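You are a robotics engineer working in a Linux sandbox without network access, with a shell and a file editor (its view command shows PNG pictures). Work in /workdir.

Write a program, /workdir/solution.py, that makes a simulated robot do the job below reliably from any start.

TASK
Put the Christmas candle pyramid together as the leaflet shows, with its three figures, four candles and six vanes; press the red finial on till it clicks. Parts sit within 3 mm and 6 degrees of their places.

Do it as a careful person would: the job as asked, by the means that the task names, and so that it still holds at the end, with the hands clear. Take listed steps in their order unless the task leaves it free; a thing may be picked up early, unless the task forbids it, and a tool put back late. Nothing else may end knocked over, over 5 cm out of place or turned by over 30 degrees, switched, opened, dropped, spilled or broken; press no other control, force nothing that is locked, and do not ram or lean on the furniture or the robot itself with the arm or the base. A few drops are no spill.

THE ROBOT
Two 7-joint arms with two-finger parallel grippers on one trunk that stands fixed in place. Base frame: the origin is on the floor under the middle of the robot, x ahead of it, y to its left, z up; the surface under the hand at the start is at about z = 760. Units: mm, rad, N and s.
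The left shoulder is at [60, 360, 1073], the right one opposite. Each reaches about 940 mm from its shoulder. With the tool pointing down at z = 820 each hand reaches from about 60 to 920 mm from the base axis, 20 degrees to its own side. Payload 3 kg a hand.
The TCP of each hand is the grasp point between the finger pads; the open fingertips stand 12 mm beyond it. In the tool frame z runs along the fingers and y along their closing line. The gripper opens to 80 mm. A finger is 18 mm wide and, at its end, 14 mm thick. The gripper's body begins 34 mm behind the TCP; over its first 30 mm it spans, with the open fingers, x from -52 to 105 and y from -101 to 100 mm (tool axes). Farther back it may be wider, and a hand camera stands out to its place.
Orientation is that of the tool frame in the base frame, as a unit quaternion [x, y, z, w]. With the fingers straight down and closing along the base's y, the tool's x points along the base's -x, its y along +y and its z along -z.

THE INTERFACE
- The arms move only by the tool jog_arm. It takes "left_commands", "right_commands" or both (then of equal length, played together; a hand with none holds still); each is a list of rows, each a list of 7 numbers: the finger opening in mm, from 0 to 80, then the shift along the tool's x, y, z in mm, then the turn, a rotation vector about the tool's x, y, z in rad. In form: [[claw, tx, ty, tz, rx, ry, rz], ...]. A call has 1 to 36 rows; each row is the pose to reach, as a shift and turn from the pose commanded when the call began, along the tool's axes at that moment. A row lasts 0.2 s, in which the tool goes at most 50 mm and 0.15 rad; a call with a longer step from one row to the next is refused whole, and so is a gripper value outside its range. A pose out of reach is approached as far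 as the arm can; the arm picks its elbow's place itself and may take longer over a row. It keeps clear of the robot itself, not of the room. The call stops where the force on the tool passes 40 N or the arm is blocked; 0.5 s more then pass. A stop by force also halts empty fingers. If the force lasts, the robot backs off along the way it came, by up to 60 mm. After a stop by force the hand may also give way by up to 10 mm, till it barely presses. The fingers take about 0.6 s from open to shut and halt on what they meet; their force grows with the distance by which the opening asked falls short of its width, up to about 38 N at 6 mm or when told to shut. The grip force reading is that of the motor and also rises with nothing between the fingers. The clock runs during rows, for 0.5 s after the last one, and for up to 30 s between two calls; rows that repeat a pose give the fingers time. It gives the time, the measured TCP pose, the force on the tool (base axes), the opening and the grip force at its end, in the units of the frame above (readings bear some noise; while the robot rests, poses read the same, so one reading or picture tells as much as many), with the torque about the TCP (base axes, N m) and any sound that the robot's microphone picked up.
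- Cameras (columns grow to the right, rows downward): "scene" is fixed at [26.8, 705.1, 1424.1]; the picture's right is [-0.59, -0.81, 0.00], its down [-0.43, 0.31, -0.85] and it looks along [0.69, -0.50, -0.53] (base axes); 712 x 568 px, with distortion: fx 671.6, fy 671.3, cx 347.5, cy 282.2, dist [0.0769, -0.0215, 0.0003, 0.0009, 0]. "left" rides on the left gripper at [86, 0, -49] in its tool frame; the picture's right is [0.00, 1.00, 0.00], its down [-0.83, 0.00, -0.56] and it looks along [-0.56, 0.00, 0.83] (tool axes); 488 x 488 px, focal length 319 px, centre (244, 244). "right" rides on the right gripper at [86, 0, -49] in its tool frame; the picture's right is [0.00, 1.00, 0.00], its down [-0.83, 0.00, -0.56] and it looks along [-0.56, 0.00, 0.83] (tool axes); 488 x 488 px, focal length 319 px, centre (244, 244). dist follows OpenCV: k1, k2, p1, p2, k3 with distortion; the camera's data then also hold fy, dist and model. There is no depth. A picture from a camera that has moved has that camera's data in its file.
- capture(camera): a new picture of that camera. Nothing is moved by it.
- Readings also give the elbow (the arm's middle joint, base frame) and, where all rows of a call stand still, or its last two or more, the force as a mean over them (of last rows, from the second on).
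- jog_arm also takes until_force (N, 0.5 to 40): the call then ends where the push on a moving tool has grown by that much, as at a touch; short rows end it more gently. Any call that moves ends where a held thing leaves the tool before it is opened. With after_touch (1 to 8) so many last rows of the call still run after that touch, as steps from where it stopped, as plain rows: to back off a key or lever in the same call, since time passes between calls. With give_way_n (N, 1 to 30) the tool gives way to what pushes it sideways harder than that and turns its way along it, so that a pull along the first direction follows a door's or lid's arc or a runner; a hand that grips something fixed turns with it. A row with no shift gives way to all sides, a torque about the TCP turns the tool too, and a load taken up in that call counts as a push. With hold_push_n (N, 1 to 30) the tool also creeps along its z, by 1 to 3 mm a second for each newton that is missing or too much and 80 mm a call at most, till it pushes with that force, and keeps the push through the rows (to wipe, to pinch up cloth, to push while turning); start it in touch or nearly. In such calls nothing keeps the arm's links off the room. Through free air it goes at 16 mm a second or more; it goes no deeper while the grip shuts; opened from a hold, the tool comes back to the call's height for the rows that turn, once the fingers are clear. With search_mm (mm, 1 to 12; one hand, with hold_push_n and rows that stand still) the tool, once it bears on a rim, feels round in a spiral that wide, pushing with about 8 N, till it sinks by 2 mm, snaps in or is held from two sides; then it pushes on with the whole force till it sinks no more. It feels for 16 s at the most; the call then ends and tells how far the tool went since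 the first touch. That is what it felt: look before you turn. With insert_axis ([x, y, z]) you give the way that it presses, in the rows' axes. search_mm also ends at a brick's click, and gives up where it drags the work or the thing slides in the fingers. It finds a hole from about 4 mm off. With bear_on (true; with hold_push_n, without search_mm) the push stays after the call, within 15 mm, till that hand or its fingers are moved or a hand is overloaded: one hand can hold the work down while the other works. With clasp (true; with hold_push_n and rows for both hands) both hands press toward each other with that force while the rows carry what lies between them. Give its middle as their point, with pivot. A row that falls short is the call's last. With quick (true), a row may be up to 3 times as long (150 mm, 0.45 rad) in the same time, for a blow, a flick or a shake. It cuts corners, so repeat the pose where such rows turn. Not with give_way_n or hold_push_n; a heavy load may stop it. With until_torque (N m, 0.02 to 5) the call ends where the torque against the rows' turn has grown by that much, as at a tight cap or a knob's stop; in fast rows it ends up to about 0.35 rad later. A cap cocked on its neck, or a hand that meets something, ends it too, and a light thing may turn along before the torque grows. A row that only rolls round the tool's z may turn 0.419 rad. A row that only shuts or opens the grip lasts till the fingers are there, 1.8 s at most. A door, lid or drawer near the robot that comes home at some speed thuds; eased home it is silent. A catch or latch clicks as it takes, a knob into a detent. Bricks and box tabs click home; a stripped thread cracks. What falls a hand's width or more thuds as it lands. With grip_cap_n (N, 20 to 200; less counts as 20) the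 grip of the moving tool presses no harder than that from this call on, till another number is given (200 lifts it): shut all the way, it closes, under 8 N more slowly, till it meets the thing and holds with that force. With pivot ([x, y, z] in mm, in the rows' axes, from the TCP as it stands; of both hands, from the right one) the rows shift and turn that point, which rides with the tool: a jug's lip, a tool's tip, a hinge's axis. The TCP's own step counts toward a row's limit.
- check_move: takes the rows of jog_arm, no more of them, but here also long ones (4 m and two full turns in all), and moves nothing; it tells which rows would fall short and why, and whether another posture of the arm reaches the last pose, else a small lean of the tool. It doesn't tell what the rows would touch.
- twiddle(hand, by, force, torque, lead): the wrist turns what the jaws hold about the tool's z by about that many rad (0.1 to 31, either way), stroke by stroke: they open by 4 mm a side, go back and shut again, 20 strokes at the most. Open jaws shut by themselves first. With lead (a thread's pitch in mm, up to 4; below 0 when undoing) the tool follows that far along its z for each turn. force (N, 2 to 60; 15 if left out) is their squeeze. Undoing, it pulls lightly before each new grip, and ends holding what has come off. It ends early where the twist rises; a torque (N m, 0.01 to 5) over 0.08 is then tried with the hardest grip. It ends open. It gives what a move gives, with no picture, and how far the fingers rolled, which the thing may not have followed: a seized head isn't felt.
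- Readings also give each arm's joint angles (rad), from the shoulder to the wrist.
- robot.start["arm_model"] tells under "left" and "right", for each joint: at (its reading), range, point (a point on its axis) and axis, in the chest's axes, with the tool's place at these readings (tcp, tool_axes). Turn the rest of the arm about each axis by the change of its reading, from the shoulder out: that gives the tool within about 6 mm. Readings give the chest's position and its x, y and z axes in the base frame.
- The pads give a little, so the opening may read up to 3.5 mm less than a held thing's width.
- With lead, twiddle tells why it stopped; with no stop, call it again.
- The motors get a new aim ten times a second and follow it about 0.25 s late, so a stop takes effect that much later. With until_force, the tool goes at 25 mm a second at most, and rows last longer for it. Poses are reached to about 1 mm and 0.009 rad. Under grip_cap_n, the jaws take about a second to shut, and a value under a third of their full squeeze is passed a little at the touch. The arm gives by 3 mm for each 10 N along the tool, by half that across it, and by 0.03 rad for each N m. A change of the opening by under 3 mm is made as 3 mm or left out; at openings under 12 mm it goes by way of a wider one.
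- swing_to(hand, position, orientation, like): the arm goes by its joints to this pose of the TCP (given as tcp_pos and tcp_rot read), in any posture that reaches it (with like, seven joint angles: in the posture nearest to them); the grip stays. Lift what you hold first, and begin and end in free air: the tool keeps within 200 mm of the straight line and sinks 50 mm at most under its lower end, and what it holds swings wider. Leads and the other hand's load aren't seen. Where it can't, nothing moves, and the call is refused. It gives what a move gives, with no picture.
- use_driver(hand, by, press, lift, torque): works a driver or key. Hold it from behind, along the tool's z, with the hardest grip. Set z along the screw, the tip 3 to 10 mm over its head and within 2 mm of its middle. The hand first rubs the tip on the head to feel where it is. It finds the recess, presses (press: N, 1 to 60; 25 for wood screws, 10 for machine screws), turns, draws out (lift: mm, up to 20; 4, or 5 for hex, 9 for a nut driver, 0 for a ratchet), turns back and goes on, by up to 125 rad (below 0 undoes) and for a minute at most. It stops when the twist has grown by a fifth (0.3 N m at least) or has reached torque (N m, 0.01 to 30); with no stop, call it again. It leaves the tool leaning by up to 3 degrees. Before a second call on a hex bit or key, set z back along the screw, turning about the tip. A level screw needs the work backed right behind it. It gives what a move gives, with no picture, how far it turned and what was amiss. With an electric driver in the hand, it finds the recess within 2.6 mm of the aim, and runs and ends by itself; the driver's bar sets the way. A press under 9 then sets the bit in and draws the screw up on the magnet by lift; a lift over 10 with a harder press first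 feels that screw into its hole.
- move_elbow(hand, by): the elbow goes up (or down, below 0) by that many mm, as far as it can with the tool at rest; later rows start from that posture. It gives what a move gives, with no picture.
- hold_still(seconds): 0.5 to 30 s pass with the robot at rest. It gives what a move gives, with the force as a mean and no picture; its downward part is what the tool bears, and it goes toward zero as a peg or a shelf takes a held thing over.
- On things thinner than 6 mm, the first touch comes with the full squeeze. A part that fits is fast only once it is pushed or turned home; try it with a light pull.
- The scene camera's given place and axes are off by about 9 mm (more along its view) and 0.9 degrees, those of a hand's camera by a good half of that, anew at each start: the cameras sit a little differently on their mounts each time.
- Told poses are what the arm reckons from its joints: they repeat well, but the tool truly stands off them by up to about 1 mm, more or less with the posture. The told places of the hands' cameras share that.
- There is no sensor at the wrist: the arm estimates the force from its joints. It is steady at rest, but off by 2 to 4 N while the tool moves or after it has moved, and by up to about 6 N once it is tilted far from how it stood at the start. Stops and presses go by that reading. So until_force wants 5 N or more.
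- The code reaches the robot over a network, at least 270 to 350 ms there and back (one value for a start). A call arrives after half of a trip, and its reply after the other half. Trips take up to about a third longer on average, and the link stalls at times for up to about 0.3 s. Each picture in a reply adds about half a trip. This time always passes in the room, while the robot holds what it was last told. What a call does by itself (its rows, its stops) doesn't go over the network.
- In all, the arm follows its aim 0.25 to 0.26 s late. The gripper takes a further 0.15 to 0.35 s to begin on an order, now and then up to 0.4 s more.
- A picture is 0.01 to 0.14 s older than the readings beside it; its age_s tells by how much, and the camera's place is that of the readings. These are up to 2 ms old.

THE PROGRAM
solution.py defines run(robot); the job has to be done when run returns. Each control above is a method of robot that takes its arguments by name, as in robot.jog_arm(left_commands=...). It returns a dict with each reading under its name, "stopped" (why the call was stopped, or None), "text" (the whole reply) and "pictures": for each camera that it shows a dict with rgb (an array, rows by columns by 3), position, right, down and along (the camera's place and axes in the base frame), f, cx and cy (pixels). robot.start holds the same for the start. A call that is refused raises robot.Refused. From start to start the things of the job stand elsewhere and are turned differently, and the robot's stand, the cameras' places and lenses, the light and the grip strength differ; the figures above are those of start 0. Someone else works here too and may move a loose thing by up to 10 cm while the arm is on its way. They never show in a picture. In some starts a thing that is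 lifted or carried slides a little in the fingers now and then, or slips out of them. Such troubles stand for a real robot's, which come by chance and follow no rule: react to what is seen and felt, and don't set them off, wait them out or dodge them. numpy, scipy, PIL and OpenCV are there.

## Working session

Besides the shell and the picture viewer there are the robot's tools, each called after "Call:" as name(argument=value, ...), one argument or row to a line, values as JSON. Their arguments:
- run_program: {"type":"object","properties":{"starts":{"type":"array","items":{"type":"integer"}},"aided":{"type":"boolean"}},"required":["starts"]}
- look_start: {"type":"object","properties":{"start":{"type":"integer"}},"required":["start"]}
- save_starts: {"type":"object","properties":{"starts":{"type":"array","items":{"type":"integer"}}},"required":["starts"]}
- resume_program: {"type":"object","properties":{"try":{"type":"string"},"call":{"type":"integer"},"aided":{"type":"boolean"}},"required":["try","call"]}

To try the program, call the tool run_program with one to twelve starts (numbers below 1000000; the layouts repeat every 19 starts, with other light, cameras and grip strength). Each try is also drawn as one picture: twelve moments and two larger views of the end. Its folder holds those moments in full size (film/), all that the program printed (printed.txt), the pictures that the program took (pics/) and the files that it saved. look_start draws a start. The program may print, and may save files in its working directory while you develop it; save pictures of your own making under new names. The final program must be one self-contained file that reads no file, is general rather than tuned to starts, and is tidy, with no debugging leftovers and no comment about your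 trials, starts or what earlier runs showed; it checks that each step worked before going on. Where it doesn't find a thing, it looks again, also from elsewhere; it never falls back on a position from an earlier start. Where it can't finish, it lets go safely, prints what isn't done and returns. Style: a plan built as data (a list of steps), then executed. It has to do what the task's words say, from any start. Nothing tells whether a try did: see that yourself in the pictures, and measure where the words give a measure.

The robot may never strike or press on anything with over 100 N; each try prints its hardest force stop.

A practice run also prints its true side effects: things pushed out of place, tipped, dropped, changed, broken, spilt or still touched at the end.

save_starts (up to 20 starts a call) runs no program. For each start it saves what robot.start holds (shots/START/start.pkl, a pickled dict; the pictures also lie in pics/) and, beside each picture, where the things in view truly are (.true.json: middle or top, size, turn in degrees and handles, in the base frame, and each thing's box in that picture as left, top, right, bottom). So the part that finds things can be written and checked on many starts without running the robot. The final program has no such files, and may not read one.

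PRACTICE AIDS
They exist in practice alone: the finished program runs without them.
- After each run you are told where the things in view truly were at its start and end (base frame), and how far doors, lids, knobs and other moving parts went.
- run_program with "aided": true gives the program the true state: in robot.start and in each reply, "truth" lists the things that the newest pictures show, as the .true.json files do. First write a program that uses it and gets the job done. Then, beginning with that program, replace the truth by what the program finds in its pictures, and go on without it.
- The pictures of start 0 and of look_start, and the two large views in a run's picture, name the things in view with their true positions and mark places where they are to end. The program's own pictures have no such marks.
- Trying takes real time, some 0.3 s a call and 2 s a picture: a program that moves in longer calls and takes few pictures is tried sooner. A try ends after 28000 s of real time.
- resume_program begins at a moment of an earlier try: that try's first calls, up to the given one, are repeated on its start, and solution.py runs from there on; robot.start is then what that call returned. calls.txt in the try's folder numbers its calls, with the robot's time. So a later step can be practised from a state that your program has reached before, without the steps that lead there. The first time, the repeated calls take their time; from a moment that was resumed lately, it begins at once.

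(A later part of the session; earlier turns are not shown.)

Call:
run_program(
  starts=[57,58,59,60,61,62,63,64,65,66,67,68],
)

```text
start 57: the program ran to its end; ended at 422 s after 199 calls; force stops 0; side effects: none; picture: runs/023_start57/film.png
truly, at the start (base frame, mm): pyramid base middle [770.0, 120.0, 776.0], turned -90.0 degrees; pyramid turntable middle [700.0, 350.0, 785.0], turned -90.0 degrees; pyramid spindle middle [848.0, 513.0, 874.0], turned -90.0 degrees; little bear middle [791.0, 492.0, 786.0], turned -11.0 degrees; little spruce middle [571.0, 406.0, 793.0], turned -41.0 degrees; little spruce middle [711.0, 443.0, 803.0], turned -23.0 degrees; turned pillar middle [848.0, 557.0, 849.0], turned -90.0 degrees; turned pillar middle [848.0, 469.0, 849.0], turned -90.0 degrees; cross beam middle [636.0, -262.0, 776.0], turned 107.0 degrees; pyramid candle middle [848.0, 425.0, 807.0], turned -90.0 degrees; pyramid candle middle [848.0, 381.0, 807.0], turned -90.0 degrees; pyramid candle middle [848.0, 337.0, 807.0], turned -90.0 degrees; pyramid candle middle [848.0, 293.0, 807.0], turned -90.0 degrees; rotor hub middle [630.0, -90.0, 783.0], turned -82.0 degrees; rotor vane middle [814.0, -53.0, 789.0], turned -2.0 degrees; rotor vane middle [813.0, -104.0, 789.0], turned -2.0 degrees
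truly, at the end (base frame, mm): pyramid base middle [770.0, 120.0, 776.0], turned -90.0 degrees; pyramid turntable middle [771.0, 120.0, 797.0], turned -87.0 degrees; pyramid spindle middle [770.0, 120.0, 870.0], turned -134.0 degrees; little bear middle [791.0, 492.0, 786.0], turned -11.0 degrees; little spruce middle [793.0, 87.0, 819.0], turned -50.0 degrees; little spruce middle [790.0, 155.0, 819.0], turned 151.0 degrees; turned pillar middle [848.0, 557.0, 849.0], turned -90.0 degrees; turned pillar middle [848.0, 469.0, 849.0], turned -90.0 degrees; cross beam middle [636.0, -262.0, 776.0], turned 107.0 degrees; pyramid candle middle [848.0, 425.0, 807.0], turned -90.0 degrees; pyramid candle middle [848.0, 381.0, 807.0], turned -90.0 degrees; pyramid candle middle [848.0, 337.0, 807.0], turned -90.0 degrees; pyramid candle middle [848.0, 293.0, 807.0], turned -90.0 degrees; rotor hub middle [630.0, -90.0, 783.0], turned -82.0 degrees; rotor vane middle [814.0, -53.0, 789.0], turned -2.0 degrees; rotor vane middle [813.0, -104.0, 789.0], turned -2.0 degrees
put a bear on the turntable: no bear can be picked up
put a bear on the turntable: no bear can be picked up
put a bear on the turntable: no bear can be picked up
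put a bear on the turntable: no bear can be picked up
put a bear on the turntable: no bear can be picked up
put a bear on the turntable: no bear can be picked up
put a bear on the turntable: no bear can be picked up
FAILED at step 5 Trouble('no bear can be picked up')
calls 199 sim 421.5 real 743 cpu 119 MB 386

start 58: the program ran to its end; ended at 1052 s after 608 calls; force stops 0; side effects: pyr vane0 is still touched; picture: runs/023_start58/film.png
truly, at the start (base frame, mm): pyramid base middle [770.0, -30.0, 776.0], turned -90.0 degrees; pyramid turntable middle [700.0, 200.0, 785.0], turned -90.0 degrees; pyramid spindle middle [848.0, 363.0, 874.0], turned -90.0 degrees; little bear middle [799.0, 390.0, 786.0], turned -15.0 degrees; little spruce middle [796.0, 271.0, 803.0], turned -102.0 degrees; little spruce middle [691.0, 295.0, 803.0], turned -2.0 degrees; turned pillar middle [848.0, 407.0, 849.0], turned -90.0 degrees; turned pillar middle [848.0, 319.0, 849.0], turned -90.0 degrees; cross beam middle [631.0, -423.0, 776.0], turned 90.0 degrees; pyramid candle middle [848.0, 275.0, 807.0], turned -90.0 degrees; pyramid candle middle [848.0, 231.0, 807.0], turned -90.0 degrees; pyramid candle middle [848.0, 187.0, 807.0], turned -90.0 degrees; pyramid candle middle [848.0, 143.0, 807.0], turned -90.0 degrees; rotor hub middle [673.0, -236.0, 783.0], turned -88.0 degrees; rotor vane middle [807.0, -213.0, 789.0], turned 2.0 degrees; rotor vane middle [809.0, -264.0, 789.0], turned 2.0 degrees
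truly, at the end (base frame, mm): pyramid base middle [770.0, -30.0, 776.0], turned -90.0 degrees; pyramid turntable middle [771.0, -31.0, 797.0], turned -88.0 degrees; pyramid spindle middle [770.0, -31.0, 870.0], turned -122.0 degrees; little bear middle [730.0, -33.0, 802.0], turned -90.0 degrees; little spruce middle [790.0, 4.0, 819.0], turned 95.0 degrees; little spruce middle [792.0, -64.0, 819.0], turned -117.0 degrees; turned pillar middle [770.0, -108.0, 843.0], turned -141.0 degrees; turned pillar middle [770.0, 48.0, 843.0], turned -107.0 degrees; cross beam middle [770.0, -30.0, 914.0], turned 90.0 degrees; pyramid candle middle [836.0, -96.0, 817.0], turned -151.0 degrees; pyramid candle middle [704.0, -96.0, 817.0], turned -86.0 degrees; pyramid candle middle [704.0, 36.0, 817.0], turned -112.0 degrees; pyramid candle middle [836.0, 36.0, 817.0], turned -126.0 degrees; rotor hub middle [771.0, -31.0, 951.0], turned -35.0 degrees; rotor vane middle [611.0, 3.0, 1059.0], turned 151.0 degrees; rotor vane middle [765.0, -98.0, 955.0], turned -95.0 degrees
put a vane on the hub: swing_to was refused: it found no way there; nothing moved
put a vane on the hub: swing_to was refused: it found no way there; nothing moved
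put a vane on the hub: swing_to was refused: it found no way there; nothing moved
put a vane on the hub: swing_to was refused: it found no way there; nothing moved
put a vane on the hub: swing_to was refused: it found no way there; nothing moved
put a vane on the hub: swing_to was refused: it found no way there; nothing moved
put a vane on the hub: swing_to was refused: it found no way there; nothing moved
FAILED at step 18 Trouble('swing_to was refused: it found no way there; nothing moved')
calls 608 sim 1046.4 real 1546 cpu 133 MB 370

start 59: the program ran to its end; ended at 1199 s after 663 calls; force stops 0; side effects: pyr vane0 is still touched; picture: runs/023_start59/film.png
truly, at the start (base frame, mm): pyramid base middle [770.0, 120.0, 776.0], turned -90.0 degrees; pyramid turntable middle [700.0, 350.0, 785.0], turned -90.0 degrees; pyramid spindle middle [848.0, 513.0, 874.0], turned -90.0 degrees; little bear middle [600.0, 351.0, 776.0], turned 56.0 degrees; little spruce middle [660.0, 540.0, 803.0], turned -90.0 degrees; little spruce middle [758.0, 533.0, 803.0], turned 12.0 degrees; turned pillar middle [848.0, 557.0, 849.0], turned -90.0 degrees; turned pillar middle [848.0, 469.0, 849.0], turned -90.0 degrees; cross beam middle [645.0, -240.0, 776.0], turned -90.0 degrees; pyramid candle middle [848.0, 425.0, 807.0], turned -90.0 degrees; pyramid candle middle [848.0, 381.0, 807.0], turned -90.0 degrees; pyramid candle middle [848.0, 337.0, 807.0], turned -90.0 degrees; pyramid candle middle [848.0, 293.0, 807.0], turned -90.0 degrees; rotor hub middle [675.0, -75.0, 783.0], turned -90.0 degrees; rotor vane middle [844.0, -48.0, 779.0], turned 39.0 degrees; rotor vane middle [585.0, 58.0, 772.0], turned 86.0 degrees
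truly, at the end (base frame, mm): pyramid base middle [770.0, 120.0, 776.0], turned -90.0 degrees; pyramid turntable middle [770.0, 119.0, 797.0], turned -89.0 degrees; pyramid spindle middle [770.0, 119.0, 870.0], turned -144.0 degrees; little bear middle [730.0, 118.0, 802.0], turned -89.0 degrees; little spruce middle [791.0, 85.0, 819.0], turned -54.0 degrees; little spruce middle [790.0, 154.0, 819.0], turned -101.0 degrees; turned pillar middle [770.0, 198.0, 843.0], turned -154.0 degrees; turned pillar middle [770.0, 42.0, 843.0], turned -148.0 degrees; cross beam middle [770.0, 120.0, 914.0], turned -90.0 degrees; pyramid candle middle [836.0, 54.0, 817.0], turned -162.0 degrees; pyramid candle middle [704.0, 54.0, 817.0], turned -73.0 degrees; pyramid candle middle [704.0, 186.0, 817.0], turned -109.0 degrees; pyramid candle middle [836.0, 186.0, 817.0], turned -135.0 degrees; rotor hub middle [770.0, 119.0, 951.0], turned -96.0 degrees; rotor vane middle [852.0, -51.0, 952.0], turned 55.0 degrees; rotor vane middle [762.0, 52.0, 957.0], turned -96.0 degrees
put a spruce on the turntable: swing_to was refused: it found no way there; nothing moved
put a vane on the hub: swing_to was refused: it found no way there; nothing moved
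put a vane on the hub: swing_to was refused: it found no way there; nothing moved
put a vane on the hub: swing_to was refused: it found no way there; nothing moved
put a vane on the hub: swing_to was refused: it found no way there; nothing moved
put a vane on the hub: swing_to was refused: it found no way there; nothing moved
put a vane on the hub: swing_to was refused: it found no way there; nothing moved
put a vane on the hub: swing_to was refused: it found no way there; nothing moved
FAILED at step 19 Trouble('swing_to was refused: it found no way there; nothing moved')
calls 663 sim 1176.8 real 1694 cpu 178 MB 360

start 60: the program ran to its end; ended at 1337 s after 721 calls; force stops 0; side effects: pyr finial is still touched; picture: runs/023_start60/film.png
truly, at the start (base frame, mm): pyramid base middle [770.0, 20.0, 776.0], turned -90.0 degrees; pyramid turntable middle [700.0, 250.0, 785.0], turned -90.0 degrees; pyramid spindle middle [848.0, 413.0, 874.0], turned -90.0 degrees; little bear middle [593.0, 301.0, 776.0], turned -50.0 degrees; little spruce middle [738.0, 354.0, 803.0], turned -51.0 degrees; little spruce middle [805.0, 305.0, 803.0], turned -84.0 degrees; turned pillar middle [848.0, 457.0, 849.0], turned -90.0 degrees; turned pillar middle [848.0, 369.0, 849.0], turned -90.0 degrees; cross beam middle [647.0, -375.0, 776.0], turned 93.0 degrees; pyramid candle middle [848.0, 325.0, 807.0], turned -90.0 degrees; pyramid candle middle [848.0, 281.0, 807.0], turned -90.0 degrees; pyramid candle middle [848.0, 237.0, 807.0], turned -90.0 degrees; pyramid candle middle [848.0, 193.0, 807.0], turned -90.0 degrees; rotor hub middle [675.0, -175.0, 783.0], turned -90.0 degrees; rotor vane middle [587.0, -231.0, 772.0], turned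 -109.0 degrees; rotor vane middle [809.0, -209.0, 789.0], turned 0.0 degrees
truly, at the end (base frame, mm): pyramid base middle [770.0, 20.0, 776.0], turned -90.0 degrees; pyramid turntable middle [770.0, 20.0, 797.0], turned -89.0 degrees; pyramid spindle middle [770.0, 20.0, 870.0], turned -123.0 degrees; little bear middle [730.0, 18.0, 802.0], turned -89.0 degrees; little spruce middle [790.0, -14.0, 819.0], turned -174.0 degrees; little spruce middle [789.0, 54.0, 819.0], turned 174.0 degrees; turned pillar middle [770.0, 98.0, 843.0], turned -115.0 degrees; turned pillar middle [770.0, -58.0, 843.0], turned -138.0 degrees; cross beam middle [770.0, 20.0, 914.0], turned 90.0 degrees; pyramid candle middle [836.0, -46.0, 817.0], turned -148.0 degrees; pyramid candle middle [704.0, -46.0, 817.0], turned -83.0 degrees; pyramid candle middle [704.0, 86.0, 817.0], turned -98.0 degrees; pyramid candle middle [836.0, 86.0, 817.0], turned -115.0 degrees; rotor hub middle [770.0, 20.0, 951.0], turned -89.0 degrees; rotor vane middle [829.0, -12.0, 957.0], turned -29.0 degrees; rotor vane middle [711.0, 52.0, 957.0], turned 151.0 degrees
put a finial on the spindle: swing_to was refused: it found no way there; nothing moved
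put a finial on the spindle: swing_to was refused: it found no way there; nothing moved
put a finial on the spindle: swing_to was refused: it found no way there; nothing moved
put a finial on the spindle: swing_to was refused: it found no way there; nothing moved
put a finial on the spindle: swing_to was refused: it found no way there; nothing moved
put a finial on the spindle: swing_to was refused: it found no way there; nothing moved
put a finial on the spindle: swing_to was refused: it found no way there; nothing moved
FAILED at step 21 Trouble('swing_to was refused: it found no way there; nothing moved')
calls 721 sim 1331.5 real 1882 cpu 209 MB 358

start 61: the program ran to its end; ended at 1360 s after 772 calls; force stops 0; side effects: none; picture: runs/023_start61/film.png
truly, at the start (base frame, mm): pyramid base middle [770.0, 20.0, 776.0], turned -90.0 degrees; pyramid turntable middle [707.0, 242.0, 785.0], turned -90.0 degrees; pyramid spindle middle [854.0, 405.0, 874.0], turned -90.0 degrees; little bear middle [587.0, 154.0, 776.0], turned 107.0 degrees; little spruce middle [666.0, 431.0, 803.0], turned -90.0 degrees; little spruce middle [792.0, 399.0, 803.0], turned -28.0 degrees; turned pillar middle [854.0, 449.0, 849.0], turned -90.0 degrees; turned pillar middle [854.0, 361.0, 849.0], turned -90.0 degrees; cross beam middle [638.0, -333.0, 776.0], turned -92.0 degrees; pyramid candle middle [854.0, 317.0, 807.0], turned -90.0 degrees; pyramid candle middle [854.0, 273.0, 807.0], turned -90.0 degrees; pyramid candle middle [855.0, 229.0, 807.0], turned -90.0 degrees; pyramid candle middle [855.0, 185.0, 807.0], turned -90.0 degrees; rotor hub middle [673.0, -169.0, 783.0], turned -92.0 degrees; rotor vane middle [598.0, -8.0, 772.0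], turned 111.0 degrees; rotor vane middle [806.0, -207.0, 789.0], turned -2.0 degrees
truly, at the end (base frame, mm): pyramid base middle [770.0, 20.0, 776.0], turned -90.0 degrees; pyramid turntable middle [771.0, 20.0, 797.0], turned -89.0 degrees; little bear middle [731.0, 18.0, 802.0], turned -91.0 degrees; cross beam middle [770.0, 20.0, 914.0], turned -90.0 degrees; pyramid candle middle [836.0, -46.0, 817.0], turned -150.0 degrees; pyramid candle middle [704.0, -46.0, 817.0], turned -63.0 degrees; pyramid candle middle [836.0, 86.0, 817.0], turned -120.0 degrees; rotor hub middle [770.0, 20.0, 951.0], turned -151.0 degrees; rotor vane middle [770.0, 87.0, 957.0], turned 90.0 degrees; rotor vane middle [711.0, -13.0, 957.0], turned -151.0 degrees; rotor vane middle [828.0, 53.0, 957.0], turned 29.0 degrees; rotor vane middle [769.0, -48.0, 957.0], turned -91.0 degrees; rotor vane middle [712.0, 54.0, 957.0], turned 150.0 degrees; rotor vane middle [828.0, -15.0, 957.0], turned -31.0 degrees; red finial middle [770.0, 20.0, 983.0], turned -117.0 degrees; candle board middle [756.0, 317.0, 772.0], turned -90.0 degrees
put a bear on the turntable: the bear sits 0.8 mm and 5 degrees off
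put a finial on the spindle: the finial is not where it was
the finial did not click
ALL STEPS DONE
calls 772 sim 1360.0 real 1881 cpu 170 MB 363

start 62: the program ran to its end; ended at 1020 s after 560 calls; force stops 0; side effects: pyr vane4 is still touched; picture: runs/023_start62/film.png
truly, at the start (base frame, mm): pyramid base middle [770.0, 120.0, 776.0], turned -90.0 degrees; pyramid turntable middle [700.0, 350.0, 785.0], turned -90.0 degrees; pyramid spindle middle [848.0, 513.0, 874.0], turned -90.0 degrees; little bear middle [568.0, 331.0, 776.0], turned -140.0 degrees; little spruce middle [598.0, 393.0, 793.0], turned -169.0 degrees; turned pillar middle [848.0, 557.0, 849.0], turned -90.0 degrees; turned pillar middle [848.0, 469.0, 849.0], turned -90.0 degrees; cross beam middle [633.0, -350.0, 776.0], turned 69.0 degrees; pyramid candle middle [848.0, 425.0, 807.0], turned -90.0 degrees; pyramid candle middle [848.0, 381.0, 807.0], turned -90.0 degrees; pyramid candle middle [848.0, 337.0, 807.0], turned -90.0 degrees; pyramid candle middle [848.0, 293.0, 807.0], turned -90.0 degrees; rotor hub middle [691.0, -110.0, 783.0], turned 62.0 degrees; rotor vane middle [583.0, -132.0, 772.0], turned 79.0 degrees; rotor vane middle [835.0, -67.0, 780.0], turned 99.0 degrees; rotor vane middle [809.0, -159.0, 789.0], turned 0.0 degrees
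truly, at the end (base frame, mm): pyramid base middle [770.0, 120.0, 776.0], turned -90.0 degrees; pyramid turntable middle [771.0, 120.0, 797.0], turned -88.0 degrees; pyramid spindle middle [771.0, 120.0, 870.0], turned -145.0 degrees; little bear middle [731.0, 118.0, 802.0], turned -92.0 degrees; little spruce middle [793.0, 86.0, 819.0], turned -163.0 degrees; little spruce middle [790.0, 155.0, 819.0], turned -137.0 degrees; turned pillar middle [770.0, 198.0, 843.0], turned -147.0 degrees; turned pillar middle [770.0, 42.0, 843.0], turned -153.0 degrees; cross beam middle [770.0, 120.0, 914.0], turned 90.0 degrees; pyramid candle middle [836.0, 54.0, 817.0], turned -148.0 degrees; pyramid candle middle [704.0, 54.0, 817.0], turned -67.0 degrees; pyramid candle middle [704.0, 186.0, 817.0], turned -111.0 degrees; pyramid candle middle [836.0, 186.0, 817.0], turned -137.0 degrees; rotor hub middle [771.0, 120.0, 951.0], turned 86.0 degrees; rotor vane middle [583.0, -132.0, 772.0], turned 79.0 degrees; rotor vane middle [835.0, -69.0, 780.0], turned 98.0 degrees
put a beam on the base: the beam is not where it was
put a vane on the hub: the left camera finds no place to look from
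put a vane on the hub: the left camera finds no place to look from
put a vane on the hub: the left camera finds no place to look from
put a vane on the hub: the left camera finds no place to look from
put a vane on the hub: the left camera finds no place to look from
put a vane on the hub: the left camera finds no place to look from
put a vane on the hub: the left camera finds no place to look from
FAILED at step 15 Trouble('the left camera finds no place to look from')
calls 560 sim 1019.7 real 1425 cpu 142 MB 363

start 63: the program ran to its end; ended at 1325 s after 744 calls; force stops 0; side effects: none; picture: runs/023_start63/film.png
truly, at the start (base frame, mm): pyramid base middle [770.0, 20.0, 776.0], turned -90.0 degrees; pyramid turntable middle [700.0, 250.0, 785.0], turned -90.0 degrees; pyramid spindle middle [848.0, 413.0, 874.0], turned -90.0 degrees; little bear middle [749.0, 348.0, 786.0], turned 102.0 degrees; little spruce middle [553.0, 334.0, 771.0], turned -121.0 degrees; turned pillar middle [848.0, 457.0, 849.0], turned -90.0 degrees; turned pillar middle [848.0, 369.0, 849.0], turned -90.0 degrees; cross beam middle [610.0, -355.0, 776.0], turned -73.0 degrees; pyramid candle middle [848.0, 325.0, 807.0], turned -90.0 degrees; pyramid candle middle [848.0, 281.0, 807.0], turned -90.0 degrees; pyramid candle middle [848.0, 237.0, 807.0], turned -90.0 degrees; pyramid candle middle [848.0, 193.0, 807.0], turned -90.0 degrees; rotor hub middle [606.0, -157.0, 783.0], turned -176.0 degrees; rotor vane middle [797.0, -157.0, 789.0], turned 1.0 degrees; rotor vane middle [798.0, -208.0, 789.0], turned 1.0 degrees; rotor vane middle [799.0, -259.0, 789.0], turned 1.0 degrees
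truly, at the end (base frame, mm): pyramid base middle [770.0, 20.0, 776.0], turned -90.0 degrees; pyramid turntable middle [770.0, 20.0, 797.0], turned -87.0 degrees; little bear middle [730.0, 18.0, 802.0], turned -91.0 degrees; turned pillar middle [770.0, 98.0, 843.0], turned -132.0 degrees; turned pillar middle [770.0, -58.0, 843.0], turned -133.0 degrees; cross beam middle [770.0, 20.0, 914.0], turned -90.0 degrees; pyramid candle middle [836.0, -46.0, 817.0], turned -145.0 degrees; pyramid candle middle [704.0, -46.0, 817.0], turned -72.0 degrees; pyramid candle middle [704.0, 87.0, 817.0], turned -100.0 degrees; rotor hub middle [770.0, 20.0, 951.0], turned 158.0 degrees; rotor vane middle [761.0, 86.0, 958.0], turned 98.0 degrees; rotor vane middle [822.0, 63.0, 958.0], turned 42.0 degrees; rotor vane middle [717.0, -21.0, 957.0], turned -142.0 degrees; rotor vane middle [780.0, -47.0, 957.0], turned -81.0 degrees; rotor vane middle [708.0, 45.0, 957.0], turned 158.0 degrees; rotor vane middle [833.0, -3.0, 958.0], turned -18.0 degrees
put a finial on the spindle: the finial is not where it was
put a finial on the spindle: the finial lies otherwise than planned for
the finial did not click
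ALL STEPS DONE
calls 744 sim 1324.9 real 1866 cpu 164 MB 368

start 64: the program ran to its end; ended at 431 s after 211 calls; force stops 0; side effects: none; picture: runs/023_start64/film.png
truly, at the start (base frame, mm): pyramid base middle [770.0, 120.0, 776.0], turned -90.0 degrees; pyramid turntable middle [700.0, 350.0, 785.0], turned -90.0 degrees; pyramid spindle middle [848.0, 513.0, 874.0], turned -90.0 degrees; little bear middle [566.0, 276.0, 776.0], turned -65.0 degrees; little spruce middle [806.0, 419.0, 803.0], turned 131.0 degrees; little spruce middle [744.0, 532.0, 803.0], turned 159.0 degrees; turned pillar middle [848.0, 557.0, 849.0], turned -90.0 degrees; turned pillar middle [848.0, 469.0, 849.0], turned -90.0 degrees; cross beam middle [645.0, -240.0, 776.0], turned -90.0 degrees; pyramid candle middle [848.0, 425.0, 807.0], turned -90.0 degrees; pyramid candle middle [848.0, 381.0, 807.0], turned -90.0 degrees; pyramid candle middle [848.0, 337.0, 807.0], turned -90.0 degrees; pyramid candle middle [848.0, 293.0, 807.0], turned -90.0 degrees; rotor hub middle [593.0, -72.0, 780.0], turned -59.0 degrees; rotor vane middle [809.0, -58.0, 789.0], turned 0.0 degrees; rotor vane middle [708.0, -151.0, 780.0], turned -116.0 degrees
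truly, at the end (base frame, mm): pyramid base middle [770.0, 120.0, 776.0], turned -90.0 degrees; pyramid turntable middle [771.0, 121.0, 797.0], turned 30.0 degrees; pyramid spindle middle [770.0, 120.0, 870.0], turned -138.0 degrees; little bear middle [566.0, 276.0, 776.0], turned -65.0 degrees; little spruce middle [806.0, 419.0, 803.0], turned 131.0 degrees; little spruce middle [791.0, 156.0, 819.0], turned 25.0 degrees; turned pillar middle [848.0, 557.0, 849.0], turned -90.0 degrees; turned pillar middle [848.0, 469.0, 849.0], turned -90.0 degrees; cross beam middle [645.0, -240.0, 776.0], turned -90.0 degrees; pyramid candle middle [848.0, 425.0, 807.0], turned -90.0 degrees; pyramid candle middle [848.0, 381.0, 807.0], turned -90.0 degrees; pyramid candle middle [848.0, 337.0, 807.0], turned -90.0 degrees; pyramid candle middle [848.0, 293.0, 807.0], turned -90.0 degrees; rotor vane middle [809.0, -58.0, 789.0], turned 0.0 degrees; rotor vane middle [809.0, -160.0, 789.0], turned 0.0 degrees; rotor vane middle [809.0, -211.0, 789.0], turned 0.0 degrees
put a spruce on the turntable: the spruce is not where it was
put a spruce on the turntable: the spruce is not where it was
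put a spruce on the turntable: the spruce is not where it was
put a spruce on the turntable: the spruce is not where it was
put a spruce on the turntable: the spruce is not where it was
put a spruce on the turntable: the spruce is not where it was
put a spruce on the turntable: the spruce is not where it was
put a spruce on the turntable: the spruce is not where it was
FAILED at step 3 Lost('the spruce is not where it was')
calls 211 sim 430.2 real 766 cpu 115 MB 365

start 65: the program ran to its end; ended at 1418 s after 801 calls; force stops 0; side effects: none; picture: runs/023_start65/film.png
truly, at the start (base frame, mm): pyramid base middle [770.0, 120.0, 776.0], turned -90.0 degrees; pyramid turntable middle [700.0, 350.0, 785.0], turned -90.0 degrees; pyramid spindle middle [848.0, 513.0, 874.0], turned -90.0 degrees; little bear middle [570.0, 264.0, 776.0], turned -7.0 degrees; little spruce middle [569.0, 452.0, 793.0], turned -83.0 degrees; little spruce middle [597.0, 332.0, 793.0], turned -104.0 degrees; turned pillar middle [848.0, 557.0, 849.0], turned -90.0 degrees; turned pillar middle [848.0, 469.0, 849.0], turned -90.0 degrees; cross beam middle [634.0, -297.0, 776.0], turned 115.0 degrees; pyramid candle middle [848.0, 425.0, 807.0], turned -90.0 degrees; pyramid candle middle [848.0, 381.0, 807.0], turned -90.0 degrees; pyramid candle middle [848.0, 337.0, 807.0], turned -90.0 degrees; pyramid candle middle [848.0, 293.0, 807.0], turned -90.0 degrees; rotor hub middle [671.0, -79.0, 783.0], turned -88.0 degrees; rotor vane middle [804.0, -57.0, 789.0], turned 2.0 degrees; rotor vane middle [806.0, -108.0, 789.0], turned 2.0 degrees
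truly, at the end (base frame, mm): pyramid base middle [770.0, 120.0, 776.0], turned -90.0 degrees; pyramid turntable middle [769.0, 120.0, 797.0], turned -89.0 degrees; pyramid spindle middle [770.0, 120.0, 870.0], turned -132.0 degrees; little bear middle [730.0, 118.0, 802.0], turned -90.0 degrees; little spruce middle [789.0, 154.0, 819.0], turned 28.0 degrees; little spruce middle [790.0, 86.0, 819.0], turned -92.0 degrees; turned pillar middle [770.0, 198.0, 843.0], turned -145.0 degrees; turned pillar middle [770.0, 42.0, 843.0], turned -130.0 degrees; cross beam middle [770.0, 119.0, 914.0], turned -90.0 degrees; pyramid candle middle [836.0, 54.0, 817.0], turned -151.0 degrees; pyramid candle middle [704.0, 54.0, 817.0], turned -80.0 degrees; pyramid candle middle [704.0, 186.0, 817.0], turned -107.0 degrees; rotor hub middle [769.0, 120.0, 951.0], turned -30.0 degrees; rotor vane middle [711.0, 153.0, 957.0], turned 150.0 degrees; rotor vane middle [827.0, 86.0, 958.0], turned -31.0 degrees; rotor vane middle [769.0, 187.0, 957.0], turned 90.0 degrees
put a vane on the hub: the vane is not where it was
put a finial on the spindle: the finial is not where it was
put a finial on the spindle: the finial is not where it was
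the finial did not click
ALL STEPS DONE
calls 801 sim 1418.1 real 1984 cpu 184 MB 367

start 66: the program ran to its end; ended at 1566 s after 852 calls; force stops 0; side effects: none; picture: runs/023_start66/film.png
truly, at the start (base frame, mm): pyramid base middle [770.0, -30.0, 776.0], turned -90.0 degrees; pyramid turntable middle [700.0, 200.0, 785.0], turned -90.0 degrees; pyramid spindle middle [848.0, 363.0, 874.0], turned -90.0 degrees; little bear middle [737.0, 389.0, 786.0], turned -125.0 degrees; little spruce middle [710.0, 313.0, 803.0], turned -47.0 degrees; little spruce middle [812.0, 275.0, 803.0], turned -103.0 degrees; turned pillar middle [848.0, 407.0, 849.0], turned -90.0 degrees; turned pillar middle [848.0, 319.0, 849.0], turned -90.0 degrees; cross beam middle [622.0, -452.0, 776.0], turned -93.0 degrees; pyramid candle middle [848.0, 275.0, 807.0], turned -90.0 degrees; pyramid candle middle [848.0, 231.0, 807.0], turned -90.0 degrees; pyramid candle middle [848.0, 187.0, 807.0], turned -90.0 degrees; pyramid candle middle [848.0, 143.0, 807.0], turned -90.0 degrees; rotor hub middle [598.0, -218.0, 780.0], turned -159.0 degrees; rotor vane middle [809.0, -208.0, 789.0], turned 0.0 degrees; rotor vane middle [809.0, -259.0, 789.0], turned 0.0 degrees
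truly, at the end (base frame, mm): pyramid base middle [770.0, -30.0, 776.0], turned -90.0 degrees; pyramid turntable middle [773.0, -31.0, 797.0], turned -92.0 degrees; pyramid spindle middle [769.0, -30.0, 886.0], turned -103.0 degrees; little bear middle [734.0, -31.0, 802.0], turned -95.0 degrees; little spruce middle [792.0, -66.0, 819.0], turned -162.0 degrees; little spruce middle [795.0, 3.0, 819.0], turned 92.0 degrees; turned pillar middle [770.0, 48.0, 843.0], turned -132.0 degrees; turned pillar middle [770.0, -108.0, 843.0], turned -134.0 degrees; cross beam middle [769.0, -30.0, 914.0], turned -90.0 degrees; pyramid candle middle [836.0, -96.0, 817.0], turned -136.0 degrees; pyramid candle middle [704.0, -96.0, 817.0], turned -80.0 degrees; pyramid candle middle [704.0, 36.0, 817.0], turned -99.0 degrees; pyramid candle middle [836.0, 36.0, 817.0], turned -130.0 degrees; rotor hub middle [766.0, -30.0, 967.0], turned 149.0 degrees; rotor vane middle [767.0, 38.0, 973.0], turned 88.0 degrees; rotor vane middle [763.0, -97.0, 974.0], turned -91.0 degrees
the finial did not click
put a finial on the spindle: the finial is not where it was
FAILED at step 21 Trouble('a finial was not found')
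calls 852 sim 1565.7 real 2130 cpu 214 MB 369

start 67: the program ran to its end; ended at 1088 s after 603 calls; force stops 0; side effects: pyr vane1 is still touched; picture: runs/023_start67/film.png
truly, at the start (base frame, mm): pyramid base middle [770.0, 20.0, 776.0], turned -90.0 degrees; pyramid turntable middle [700.0, 250.0, 785.0], turned -90.0 degrees; pyramid spindle middle [848.0, 413.0, 874.0], turned -90.0 degrees; little bear middle [707.0, 343.0, 786.0], turned 164.0 degrees; little spruce middle [717.0, 410.0, 803.0], turned -134.0 degrees; little spruce middle [793.0, 327.0, 803.0], turned -105.0 degrees; turned pillar middle [848.0, 457.0, 849.0], turned -90.0 degrees; turned pillar middle [848.0, 369.0, 849.0], turned -90.0 degrees; cross beam middle [650.0, -364.0, 776.0], turned -91.0 degrees; pyramid candle middle [848.0, 325.0, 807.0], turned -90.0 degrees; pyramid candle middle [848.0, 281.0, 807.0], turned -90.0 degrees; pyramid candle middle [848.0, 237.0, 807.0], turned -90.0 degrees; pyramid candle middle [848.0, 193.0, 807.0], turned -90.0 degrees; rotor hub middle [683.0, -199.0, 783.0], turned -91.0 degrees; rotor vane middle [817.0, -184.0, 789.0], turned -1.0 degrees; rotor vane middle [577.0, -204.0, 772.0], turned 95.0 degrees
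truly, at the end (base frame, mm): pyramid base middle [770.0, 20.0, 776.0], turned -90.0 degrees; pyramid turntable middle [771.0, 19.0, 797.0], turned -89.0 degrees; pyramid spindle middle [770.0, 19.0, 870.0], turned -123.0 degrees; little bear middle [730.0, 18.0, 802.0], turned -91.0 degrees; little spruce middle [792.0, -14.0, 819.0], turned 119.0 degrees; little spruce middle [790.0, 54.0, 819.0], turned 168.0 degrees; turned pillar middle [770.0, 98.0, 843.0], turned -130.0 degrees; turned pillar middle [770.0, -58.0, 843.0], turned -140.0 degrees; cross beam middle [770.0, 20.0, 914.0], turned 90.0 degrees; pyramid candle middle [704.0, -46.0, 817.0], turned -85.0 degrees; pyramid candle middle [704.0, 86.0, 817.0], turned -106.0 degrees; pyramid candle middle [836.0, 86.0, 817.0], turned -121.0 degrees; rotor hub middle [770.0, 19.0, 951.0], turned -94.0 degrees; rotor vane middle [831.0, 48.0, 957.0], turned 26.0 degrees; rotor vane middle [624.0, -156.0, 903.0], turned 119.0 degrees; rotor vane middle [854.0, -259.0, 780.0], turned 8.0 degrees
put a vane on the hub: the vane stopped 11.6 mm short
put a vane on the hub: swing_to was refused: it found no way there; nothing moved
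put a vane on the hub: swing_to was refused: it found no way there; nothing moved
put a vane on the hub: swing_to was refused: it found no way there; nothing moved
put a vane on the hub: swing_to was refused: it found no way there; nothing moved
put a vane on the hub: swing_to was refused: it found no way there; nothing moved
put a vane on the hub: swing_to was refused: it found no way there; nothing moved
put a vane on the hub: swing_to was refused: it found no way there; nothing moved
FAILED at step 16 Trouble('swing_to was refused: it found no way there; nothing moved')
calls 603 sim 1084.3 real 1670 cpu 212 MB 366

start 68: the program ran to its end; ended at 1308 s after 758 calls; force stops 0; side effects: none; picture: runs/023_start68/film.png
truly, at the start (base frame, mm): pyramid base middle [770.0, 20.0, 776.0], turned -90.0 degrees; pyramid turntable middle [700.0, 250.0, 785.0], turned -90.0 degrees; pyramid spindle middle [848.0, 413.0, 874.0], turned -90.0 degrees; little bear middle [716.0, 373.0, 786.0], turned 30.0 degrees; little spruce middle [790.0, 424.0, 803.0], turned 74.0 degrees; little spruce middle [601.0, 150.0, 793.0], turned 79.0 degrees; turned pillar middle [848.0, 457.0, 849.0], turned -90.0 degrees; turned pillar middle [848.0, 369.0, 849.0], turned -90.0 degrees; cross beam middle [655.0, -434.0, 776.0], turned -121.0 degrees; pyramid candle middle [848.0, 325.0, 807.0], turned -90.0 degrees; pyramid candle middle [848.0, 281.0, 807.0], turned -90.0 degrees; pyramid candle middle [848.0, 237.0, 807.0], turned -90.0 degrees; pyramid candle middle [848.0, 193.0, 807.0], turned -90.0 degrees; rotor hub middle [680.0, -274.0, 783.0], turned 77.0 degrees; rotor vane middle [587.0, -64.0, 772.0], turned -129.0 degrees; rotor vane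 middle [826.0, -160.0, 783.0], turned -55.0 degrees
truly, at the end (base frame, mm): pyramid base middle [770.0, 20.0, 776.0], turned -90.0 degrees; pyramid turntable middle [770.0, 19.0, 797.0], turned -90.0 degrees; pyramid spindle middle [770.0, 20.0, 870.0], turned -108.0 degrees; little bear middle [730.0, 18.0, 802.0], turned -92.0 degrees; little spruce middle [790.0, 54.0, 819.0], turned -9.0 degrees; little spruce middle [790.0, -15.0, 819.0], turned 3.0 degrees; turned pillar middle [770.0, 98.0, 843.0], turned -124.0 degrees; turned pillar middle [770.0, -58.0, 843.0], turned -139.0 degrees; cross beam middle [770.0, 20.0, 914.0], turned -90.0 degrees; pyramid candle middle [836.0, -46.0, 817.0], turned -151.0 degrees; pyramid candle middle [704.0, -46.0, 817.0], turned -69.0 degrees; pyramid candle middle [704.0, 86.0, 817.0], turned -109.0 degrees; pyramid candle middle [836.0, 86.0, 817.0], turned -130.0 degrees; rotor hub middle [770.0, 20.0, 951.0], turned 29.0 degrees; rotor vane middle [771.0, 87.0, 957.0], turned 89.0 degrees; rotor vane middle [828.0, -15.0, 957.0], turned -31.0 degrees
put a vane on the hub: the fingers stopped 1 mm short and 11 mm wide at the vane
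put a vane on the hub: the vane is not where it was
the finial did not click
ALL STEPS DONE
calls 758 sim 1308.2 real 1885 cpu 161 MB 366
```

```bash
cd /workdir; for s in 68 61; do echo == $s; awk '/CHECKPOINT 21/{f=1} f' runs/023_start$s/log.txt | cut -c1-230 | grep -v "^left_\|^right_\|^chest\|swing_to" | tail -42; done
```

```text
== 68
 709  1216s CHECKPOINT 21 call 709 real 1759
 709  1216s choose finial cost 9.1 [ 855.3  -279.92  779.45] yaw -100.8 tilt 89.9 r[w19 o35 at [-5  0 -3] lean 10 az 176] => l[w19 o35 at [-1  0 25] lean 51 az 127] -> l[w19 o35 at [-1  0 25] lean 10 az 145]
 712  1225s   track finial  0.78 n2 [ 855.09 -281.69  778.92] yaw -100.5 tilt 89.7
 713  1228s     r jog_arm 6  tcp [ 848.4 -281.4  805.5] F [-0.1 -0.6  0.5] w 34.6 
 714  1228s   track finial  0.83 n2 [ 855.07 -281.72  778.93] yaw -100.5 tilt 89.7
 715  1230s     r jog_arm 5 {'until_force': 10} tcp [ 852.7 -282.   784.4] F [-1.6  0.   2.1] w 34.6 
 716  1232s     r jog_arm 1  tcp [ 852.5 -282.8  784.3] F [-1.4 -1.2  2.6] w 17.7 
 717  1233s     r jog_arm 4  tcp [ 853.4 -279.5  822.2] F [ 0.1 -1.3 -0.1] w 17.7 
 718  1233s   track finial  0.8 n6 in hand [-2.56 -0.08 -2.68  0.29 -0.08 -1.21]
 718  1233s choose finial cost 5.9 [ 857.8  -280.36  820.44] yaw 53.8 tilt 89.6 inhand => l[w19 o35 at [-1  0 25] lean 50 az 128] -> l[w19 o35 at [-1  0 25] lean 10 az 145]
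 724  1250s   track finial  0.82 n2 in hand [-2.34 -0.03 -2.82 -0.06  0.04 -0.65]
 725  1254s     l jog_arm 9  tcp [ 611.8 -151.1  912.3] F [-0.9  0.6 -0.3] w 34.6 
 726  1254s   track finial  0.84 n2 in hand [-2.35 -0.09 -2.82 -0.64  0.07 -0.55]
 727  1256s     l jog_arm 5 {'until_force': 10} tcp [ 622.4 -163.7  898.8] F [0.8 1.  0. ] w 34.6 
 728  1258s     l jog_arm 1  tcp [ 622.5 -163.4  898.8] F [ 0.7  0.3 -0.7] w 17.9 
 729  1261s     r jog_arm 9  tcp [ 681.  -214.6  925.3] F [-0.6 -0.6 -1.4] w 34.6 
 730  1261s   track finial  0.81 n2 in hand [ 0.12  0.26  0.71  1.73  0.55 -0.78]
 730  1261s choose finial cost 1.0 [ 637.27 -176.82  881.74] yaw -128.3 tilt 48.2 inhand  -> l[w19 o35 at [-1  0 26] lean 11 az 157]
 736  1270s   track finial  0.82 n2 in hand [-0.35  0.18  1.07  1.45  1.42 -1.26] on host [  0.79   1.44 247.57  -0.35   1.05  63.39]
 737  1274s     l jog_arm 10 {'until_force': 10} tcp [ 769.5   21.1 1002.7] F [-0.3  1.6 -1. ] w 17.9 
 739  1274s   track finial  0.76 n2 in hand [-0.15  0.11  0.96  1.3   1.04 -1.41] on host [ -0.28   0.55 211.71   0.38  -0.51  62.93]
 740  1277s     l jog_arm 4 {'until_force': 10} tcp [ 769.1   20.5 1002. ] F [ 0.9  0.9 -0.8] w 17.9 
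 742  1277s   track finial  0.77 n2 in hand [-0.04  0.13  0.9   1.51  0.81 -1.17] on host [  0.5   -0.24 211.29   0.09   0.03  62.91]
 743  1280s     l jog_arm 4 {'until_force': 10} tcp [ 769.5   20.8 1003.2] F [-0.2  1.  -0.4] w 17.9 
 745  1280s   track finial  0.77 n2 in hand [-0.09  0.12  0.93  1.42  0.89 -1.15] on host [ -0.08   0.33 212.     0.08   0.13  63.05]
 746  1284s     l jog_arm 10 {'until_force': 7} tcp [769.3  20.5 991.3] F [0.1 1.8 3.7] w 17.9 
 748  1284s   track finial  0.78 n2 in hand [-0.23  0.11  1.04  1.23  1.22 -0.79] on host [ -0.24   0.28 200.03   0.08   0.41  62.6 ]
 749  1290s     l jog_arm 17 {'until_force': 20} tcp [770.   19.9 988.6] F [-0.9  1.3 17.3] w 17.7  heard: snap
 750  1294s     l jog_arm 17 {'until_force': 14} tcp [768.7  19.2 986.2] F [-0.8  1.5  3.4] w 17.9 STOP stopped in row 15 (left hand): the force on the tool changed by as much as was asked; the commanded pose now lies on the row's
 750  1294s PRINT the finial did not click
 751  1295s     l jog_arm 1  tcp [767.8  19.9 986.7] F [-0.7  1.3 -0.5] w 17.9 
 751  1295s PRESS time: 1294.7
left joints allow a turn about the tool's z of: [3.84, -2.269]
 753  1295s   track finial  0.74 n3 in hand [-0.63 -0.02 -2.75  0.18  0.81 -0.84] on host [ -0.49   0.05 199.01  -0.17   0.83  62.15]
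 754  1299s     l jog_arm 8  tcp [ 759.1   23.3 1033.8] F [-0.6  1.6 -1. ] w 34.8 
 756  1299s   track finial  0.76 n2 [770.49  19.74 964.55] yaw -94.2 tilt 0.5 on host [ -0.41   0.08 199.12  -0.35   0.28   2.68]
 756  1299s CHECKPOINT 22 call 756 real 1881
 756  1299s CHECKPOINT 23 call 756 real 1881
 758  1308s PRINT ALL STEPS DONE
 758  1308s PRINT calls 758 sim 1308.2 real 1885 cpu 161 MB 366
== 61
 716  1248s PRINT put a finial on the spindle: the finial is not where it was
 722  1262s seek finial [('0.97', [916, -140, 770], 89)]
 722  1262s choose NONE ['[ 928.59 -152.97  769.44] yaw -135.2 tilt 89.2']
 722  1262s choose_any ('r[w37 o53 at [10  0 19] lean 38 az 213]', '[ 928.59 -152.97  769.44] yaw -135.2 tilt 89.2', 'span 37 skew 0 cost 4.9')
 724  1269s   track finial  0.7 n2 [ 928.68 -152.76  769.52] yaw -134.4 tilt 88.8
 725  1273s     r jog_arm 11  tcp [ 897.9 -152.4  794. ] F [2.6 0.  1.3] w 53.3 
 726  1273s   track finial  0.67 n3 [ 929.4  -152.42  768.81] yaw -132.7 tilt 88.1
 727  1276s     r jog_arm 5 {'until_force': 10} tcp [ 909.7 -145.3  777.1] F [ 3.4 -0.4 -0.4] w 53.3 STOP stopped in row 5 (right hand): the force on the tool changed by as much as was asked; the commanded pose now lies on the row
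 728  1278s     r jog_arm 1  tcp [ 909.9 -145.4  776.9] F [ 4.   1.3 -1.3] w 35.6 
 729  1282s     r jog_arm 16  tcp [ 910.4 -144.2  955.8] F [ 0.1  2.8 -1. ] w 35.6 
 730  1282s   track finial  0.77 n2 in hand [ 0.32 -0.22  1.34 -1.44  1.94 -0.67]
 730  1282s choose finial cost 6.7 [ 929.98 -152.28  948.51] yaw -136.7 tilt 90.9 inhand => l[w19 o35 at [-2  0 25] lean 77 az 79] -> l[w19 o35 at [-2  0 25] lean 20 az 154]
 737  1298s   track finial  0.76 n2 in hand [ 0.57 -0.59  2.14 -5.34  2.08  1.06]
 738  1302s     l jog_arm 8  tcp [655.  209.5 880.7] F [3.7 1.3 0.4] w 34.6 
 739  1302s   track finial  0.78 n2 in hand [ 0.56 -0.63  2.15 -5.49  2.17  1.04]
 740  1304s     l jog_arm 5 {'until_force': 10} tcp [651.  188.8 875.7] F [3.7 2.5 0.9] w 34.6 
 741  1306s     l jog_arm 1  tcp [652.  188.7 875.4] F [2.9 2.3 0.4] w 17.6 
 742  1308s     r jog_arm 8  tcp [596.8 164.  918.2] F [ 1.1  0.8 -0.2] w 46.4 
 743  1308s   track finial  0.83 n2 in hand [ 0.23 -0.11 -0.63 -0.33 -0.1   0.21]
 743  1308s choose finial cost 1.2 [652.02 165.69 867.29] yaw -164.0 tilt 67.5 inhand  -> l[w19 o35 at [-2  0 24] lean 20 az 93]
 750  1322s   track finial  0.81 n2 in hand [-0.38  0.06 -0.22  0.17  0.82 -0.2 ] on host [  0.4   -0.19 246.45  -0.9    0.67  -0.1 ]
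 751  1326s     l jog_arm 10 {'until_force': 10} tcp [ 769.7   21.8 1000.6] F [-0.3  1.6  0.2] w 17.6 
 753  1326s   track finial  0.79 n2 in hand [-0.22  0.01 -0.26  0.06 -0.63  0.2 ] on host [  0.7   -0.09 211.48   0.29  -1.21  -0.35]
 754  1329s     l jog_arm 4 {'until_force': 10} tcp [ 770.    21.7 1000.7] F [0.9 1.1 2. ] w 17.6 
 756  1329s   track finial  0.8 n2 in hand [-0.06 -0.02 -0.33  0.01 -1.03  0.24] on host [  0.6    0.07 211.57   0.1   -0.89  -0.25]
 757  1332s     l jog_arm 4 {'until_force': 10} tcp [ 770.1   22.3 1000.9] F [0.2 0.7 0.5] w 17.6 
 759  1332s   track finial  0.8 n2 in hand [-0.07 -0.03 -0.33 -0.03 -0.98  0.3 ] on host [ -0.08   0.06 211.55  -0.13  -0.16  -0.29]
 760  1336s     l jog_arm 10 {'until_force': 7} tcp [770.3  22.6 989.5] F [ 2.4 -0.1  6.2] w 17.6 
 762  1336s   track finial  0.78 n2 in hand [-0.51 -0.05 -0.27 -0.2  -1.43  0.27] on host [  0.44   0.21 200.34   0.22  -0.65   0.08]
 763  1342s     l jog_arm 17 {'until_force': 20} tcp [771.3  22.7 987.4] F [ 1.1  1.1 21. ] w 17.6  heard: snap
 764  1347s     l jog_arm 18 {'until_force': 14} tcp [772.3  22.7 985.8] F [2.5 0.1 5.6] w 18.0 STOP stopped in row 18 (left hand): the force on the tool changed by as much as was asked; the commanded pose now lies on the row's li
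 764  1347s PRINT the finial did not click
 765  1348s     l jog_arm 1  tcp [772.1  22.8 985.9] F [ 2.8 -0.1  3.1] w 18.0 
 765  1348s PRESS time: 1348.0
left joints allow a turn about the tool's z of: [2.793, -3.491]
 767  1348s   track finial  0.74 n2 in hand [-1.21  0.04 -2.36  0.37 -1.98  0.19] on host [  0.81  -0.02 198.94   1.15  -1.39  -0.44]
 768  1352s     l jog_arm 8  tcp [ 770.8   42.3 1039.9] F [1.  1.4 0.6] w 34.9 
 770  1352s   track finial  0.72 n2 [770.5   19.54 963.99] yaw -85.9 tilt 1.4 on host [  0.55   0.06 198.93   0.63  -1.4   -1.18]
 770  1352s CHECKPOINT 22 call 770 real 1877
 770  1352s CHECKPOINT 23 call 770 real 1877
 772  1360s PRINT ALL STEPS DONE
 772  1360s PRINT calls 772 sim 1360.0 real 1881 cpu 170 MB 363
```

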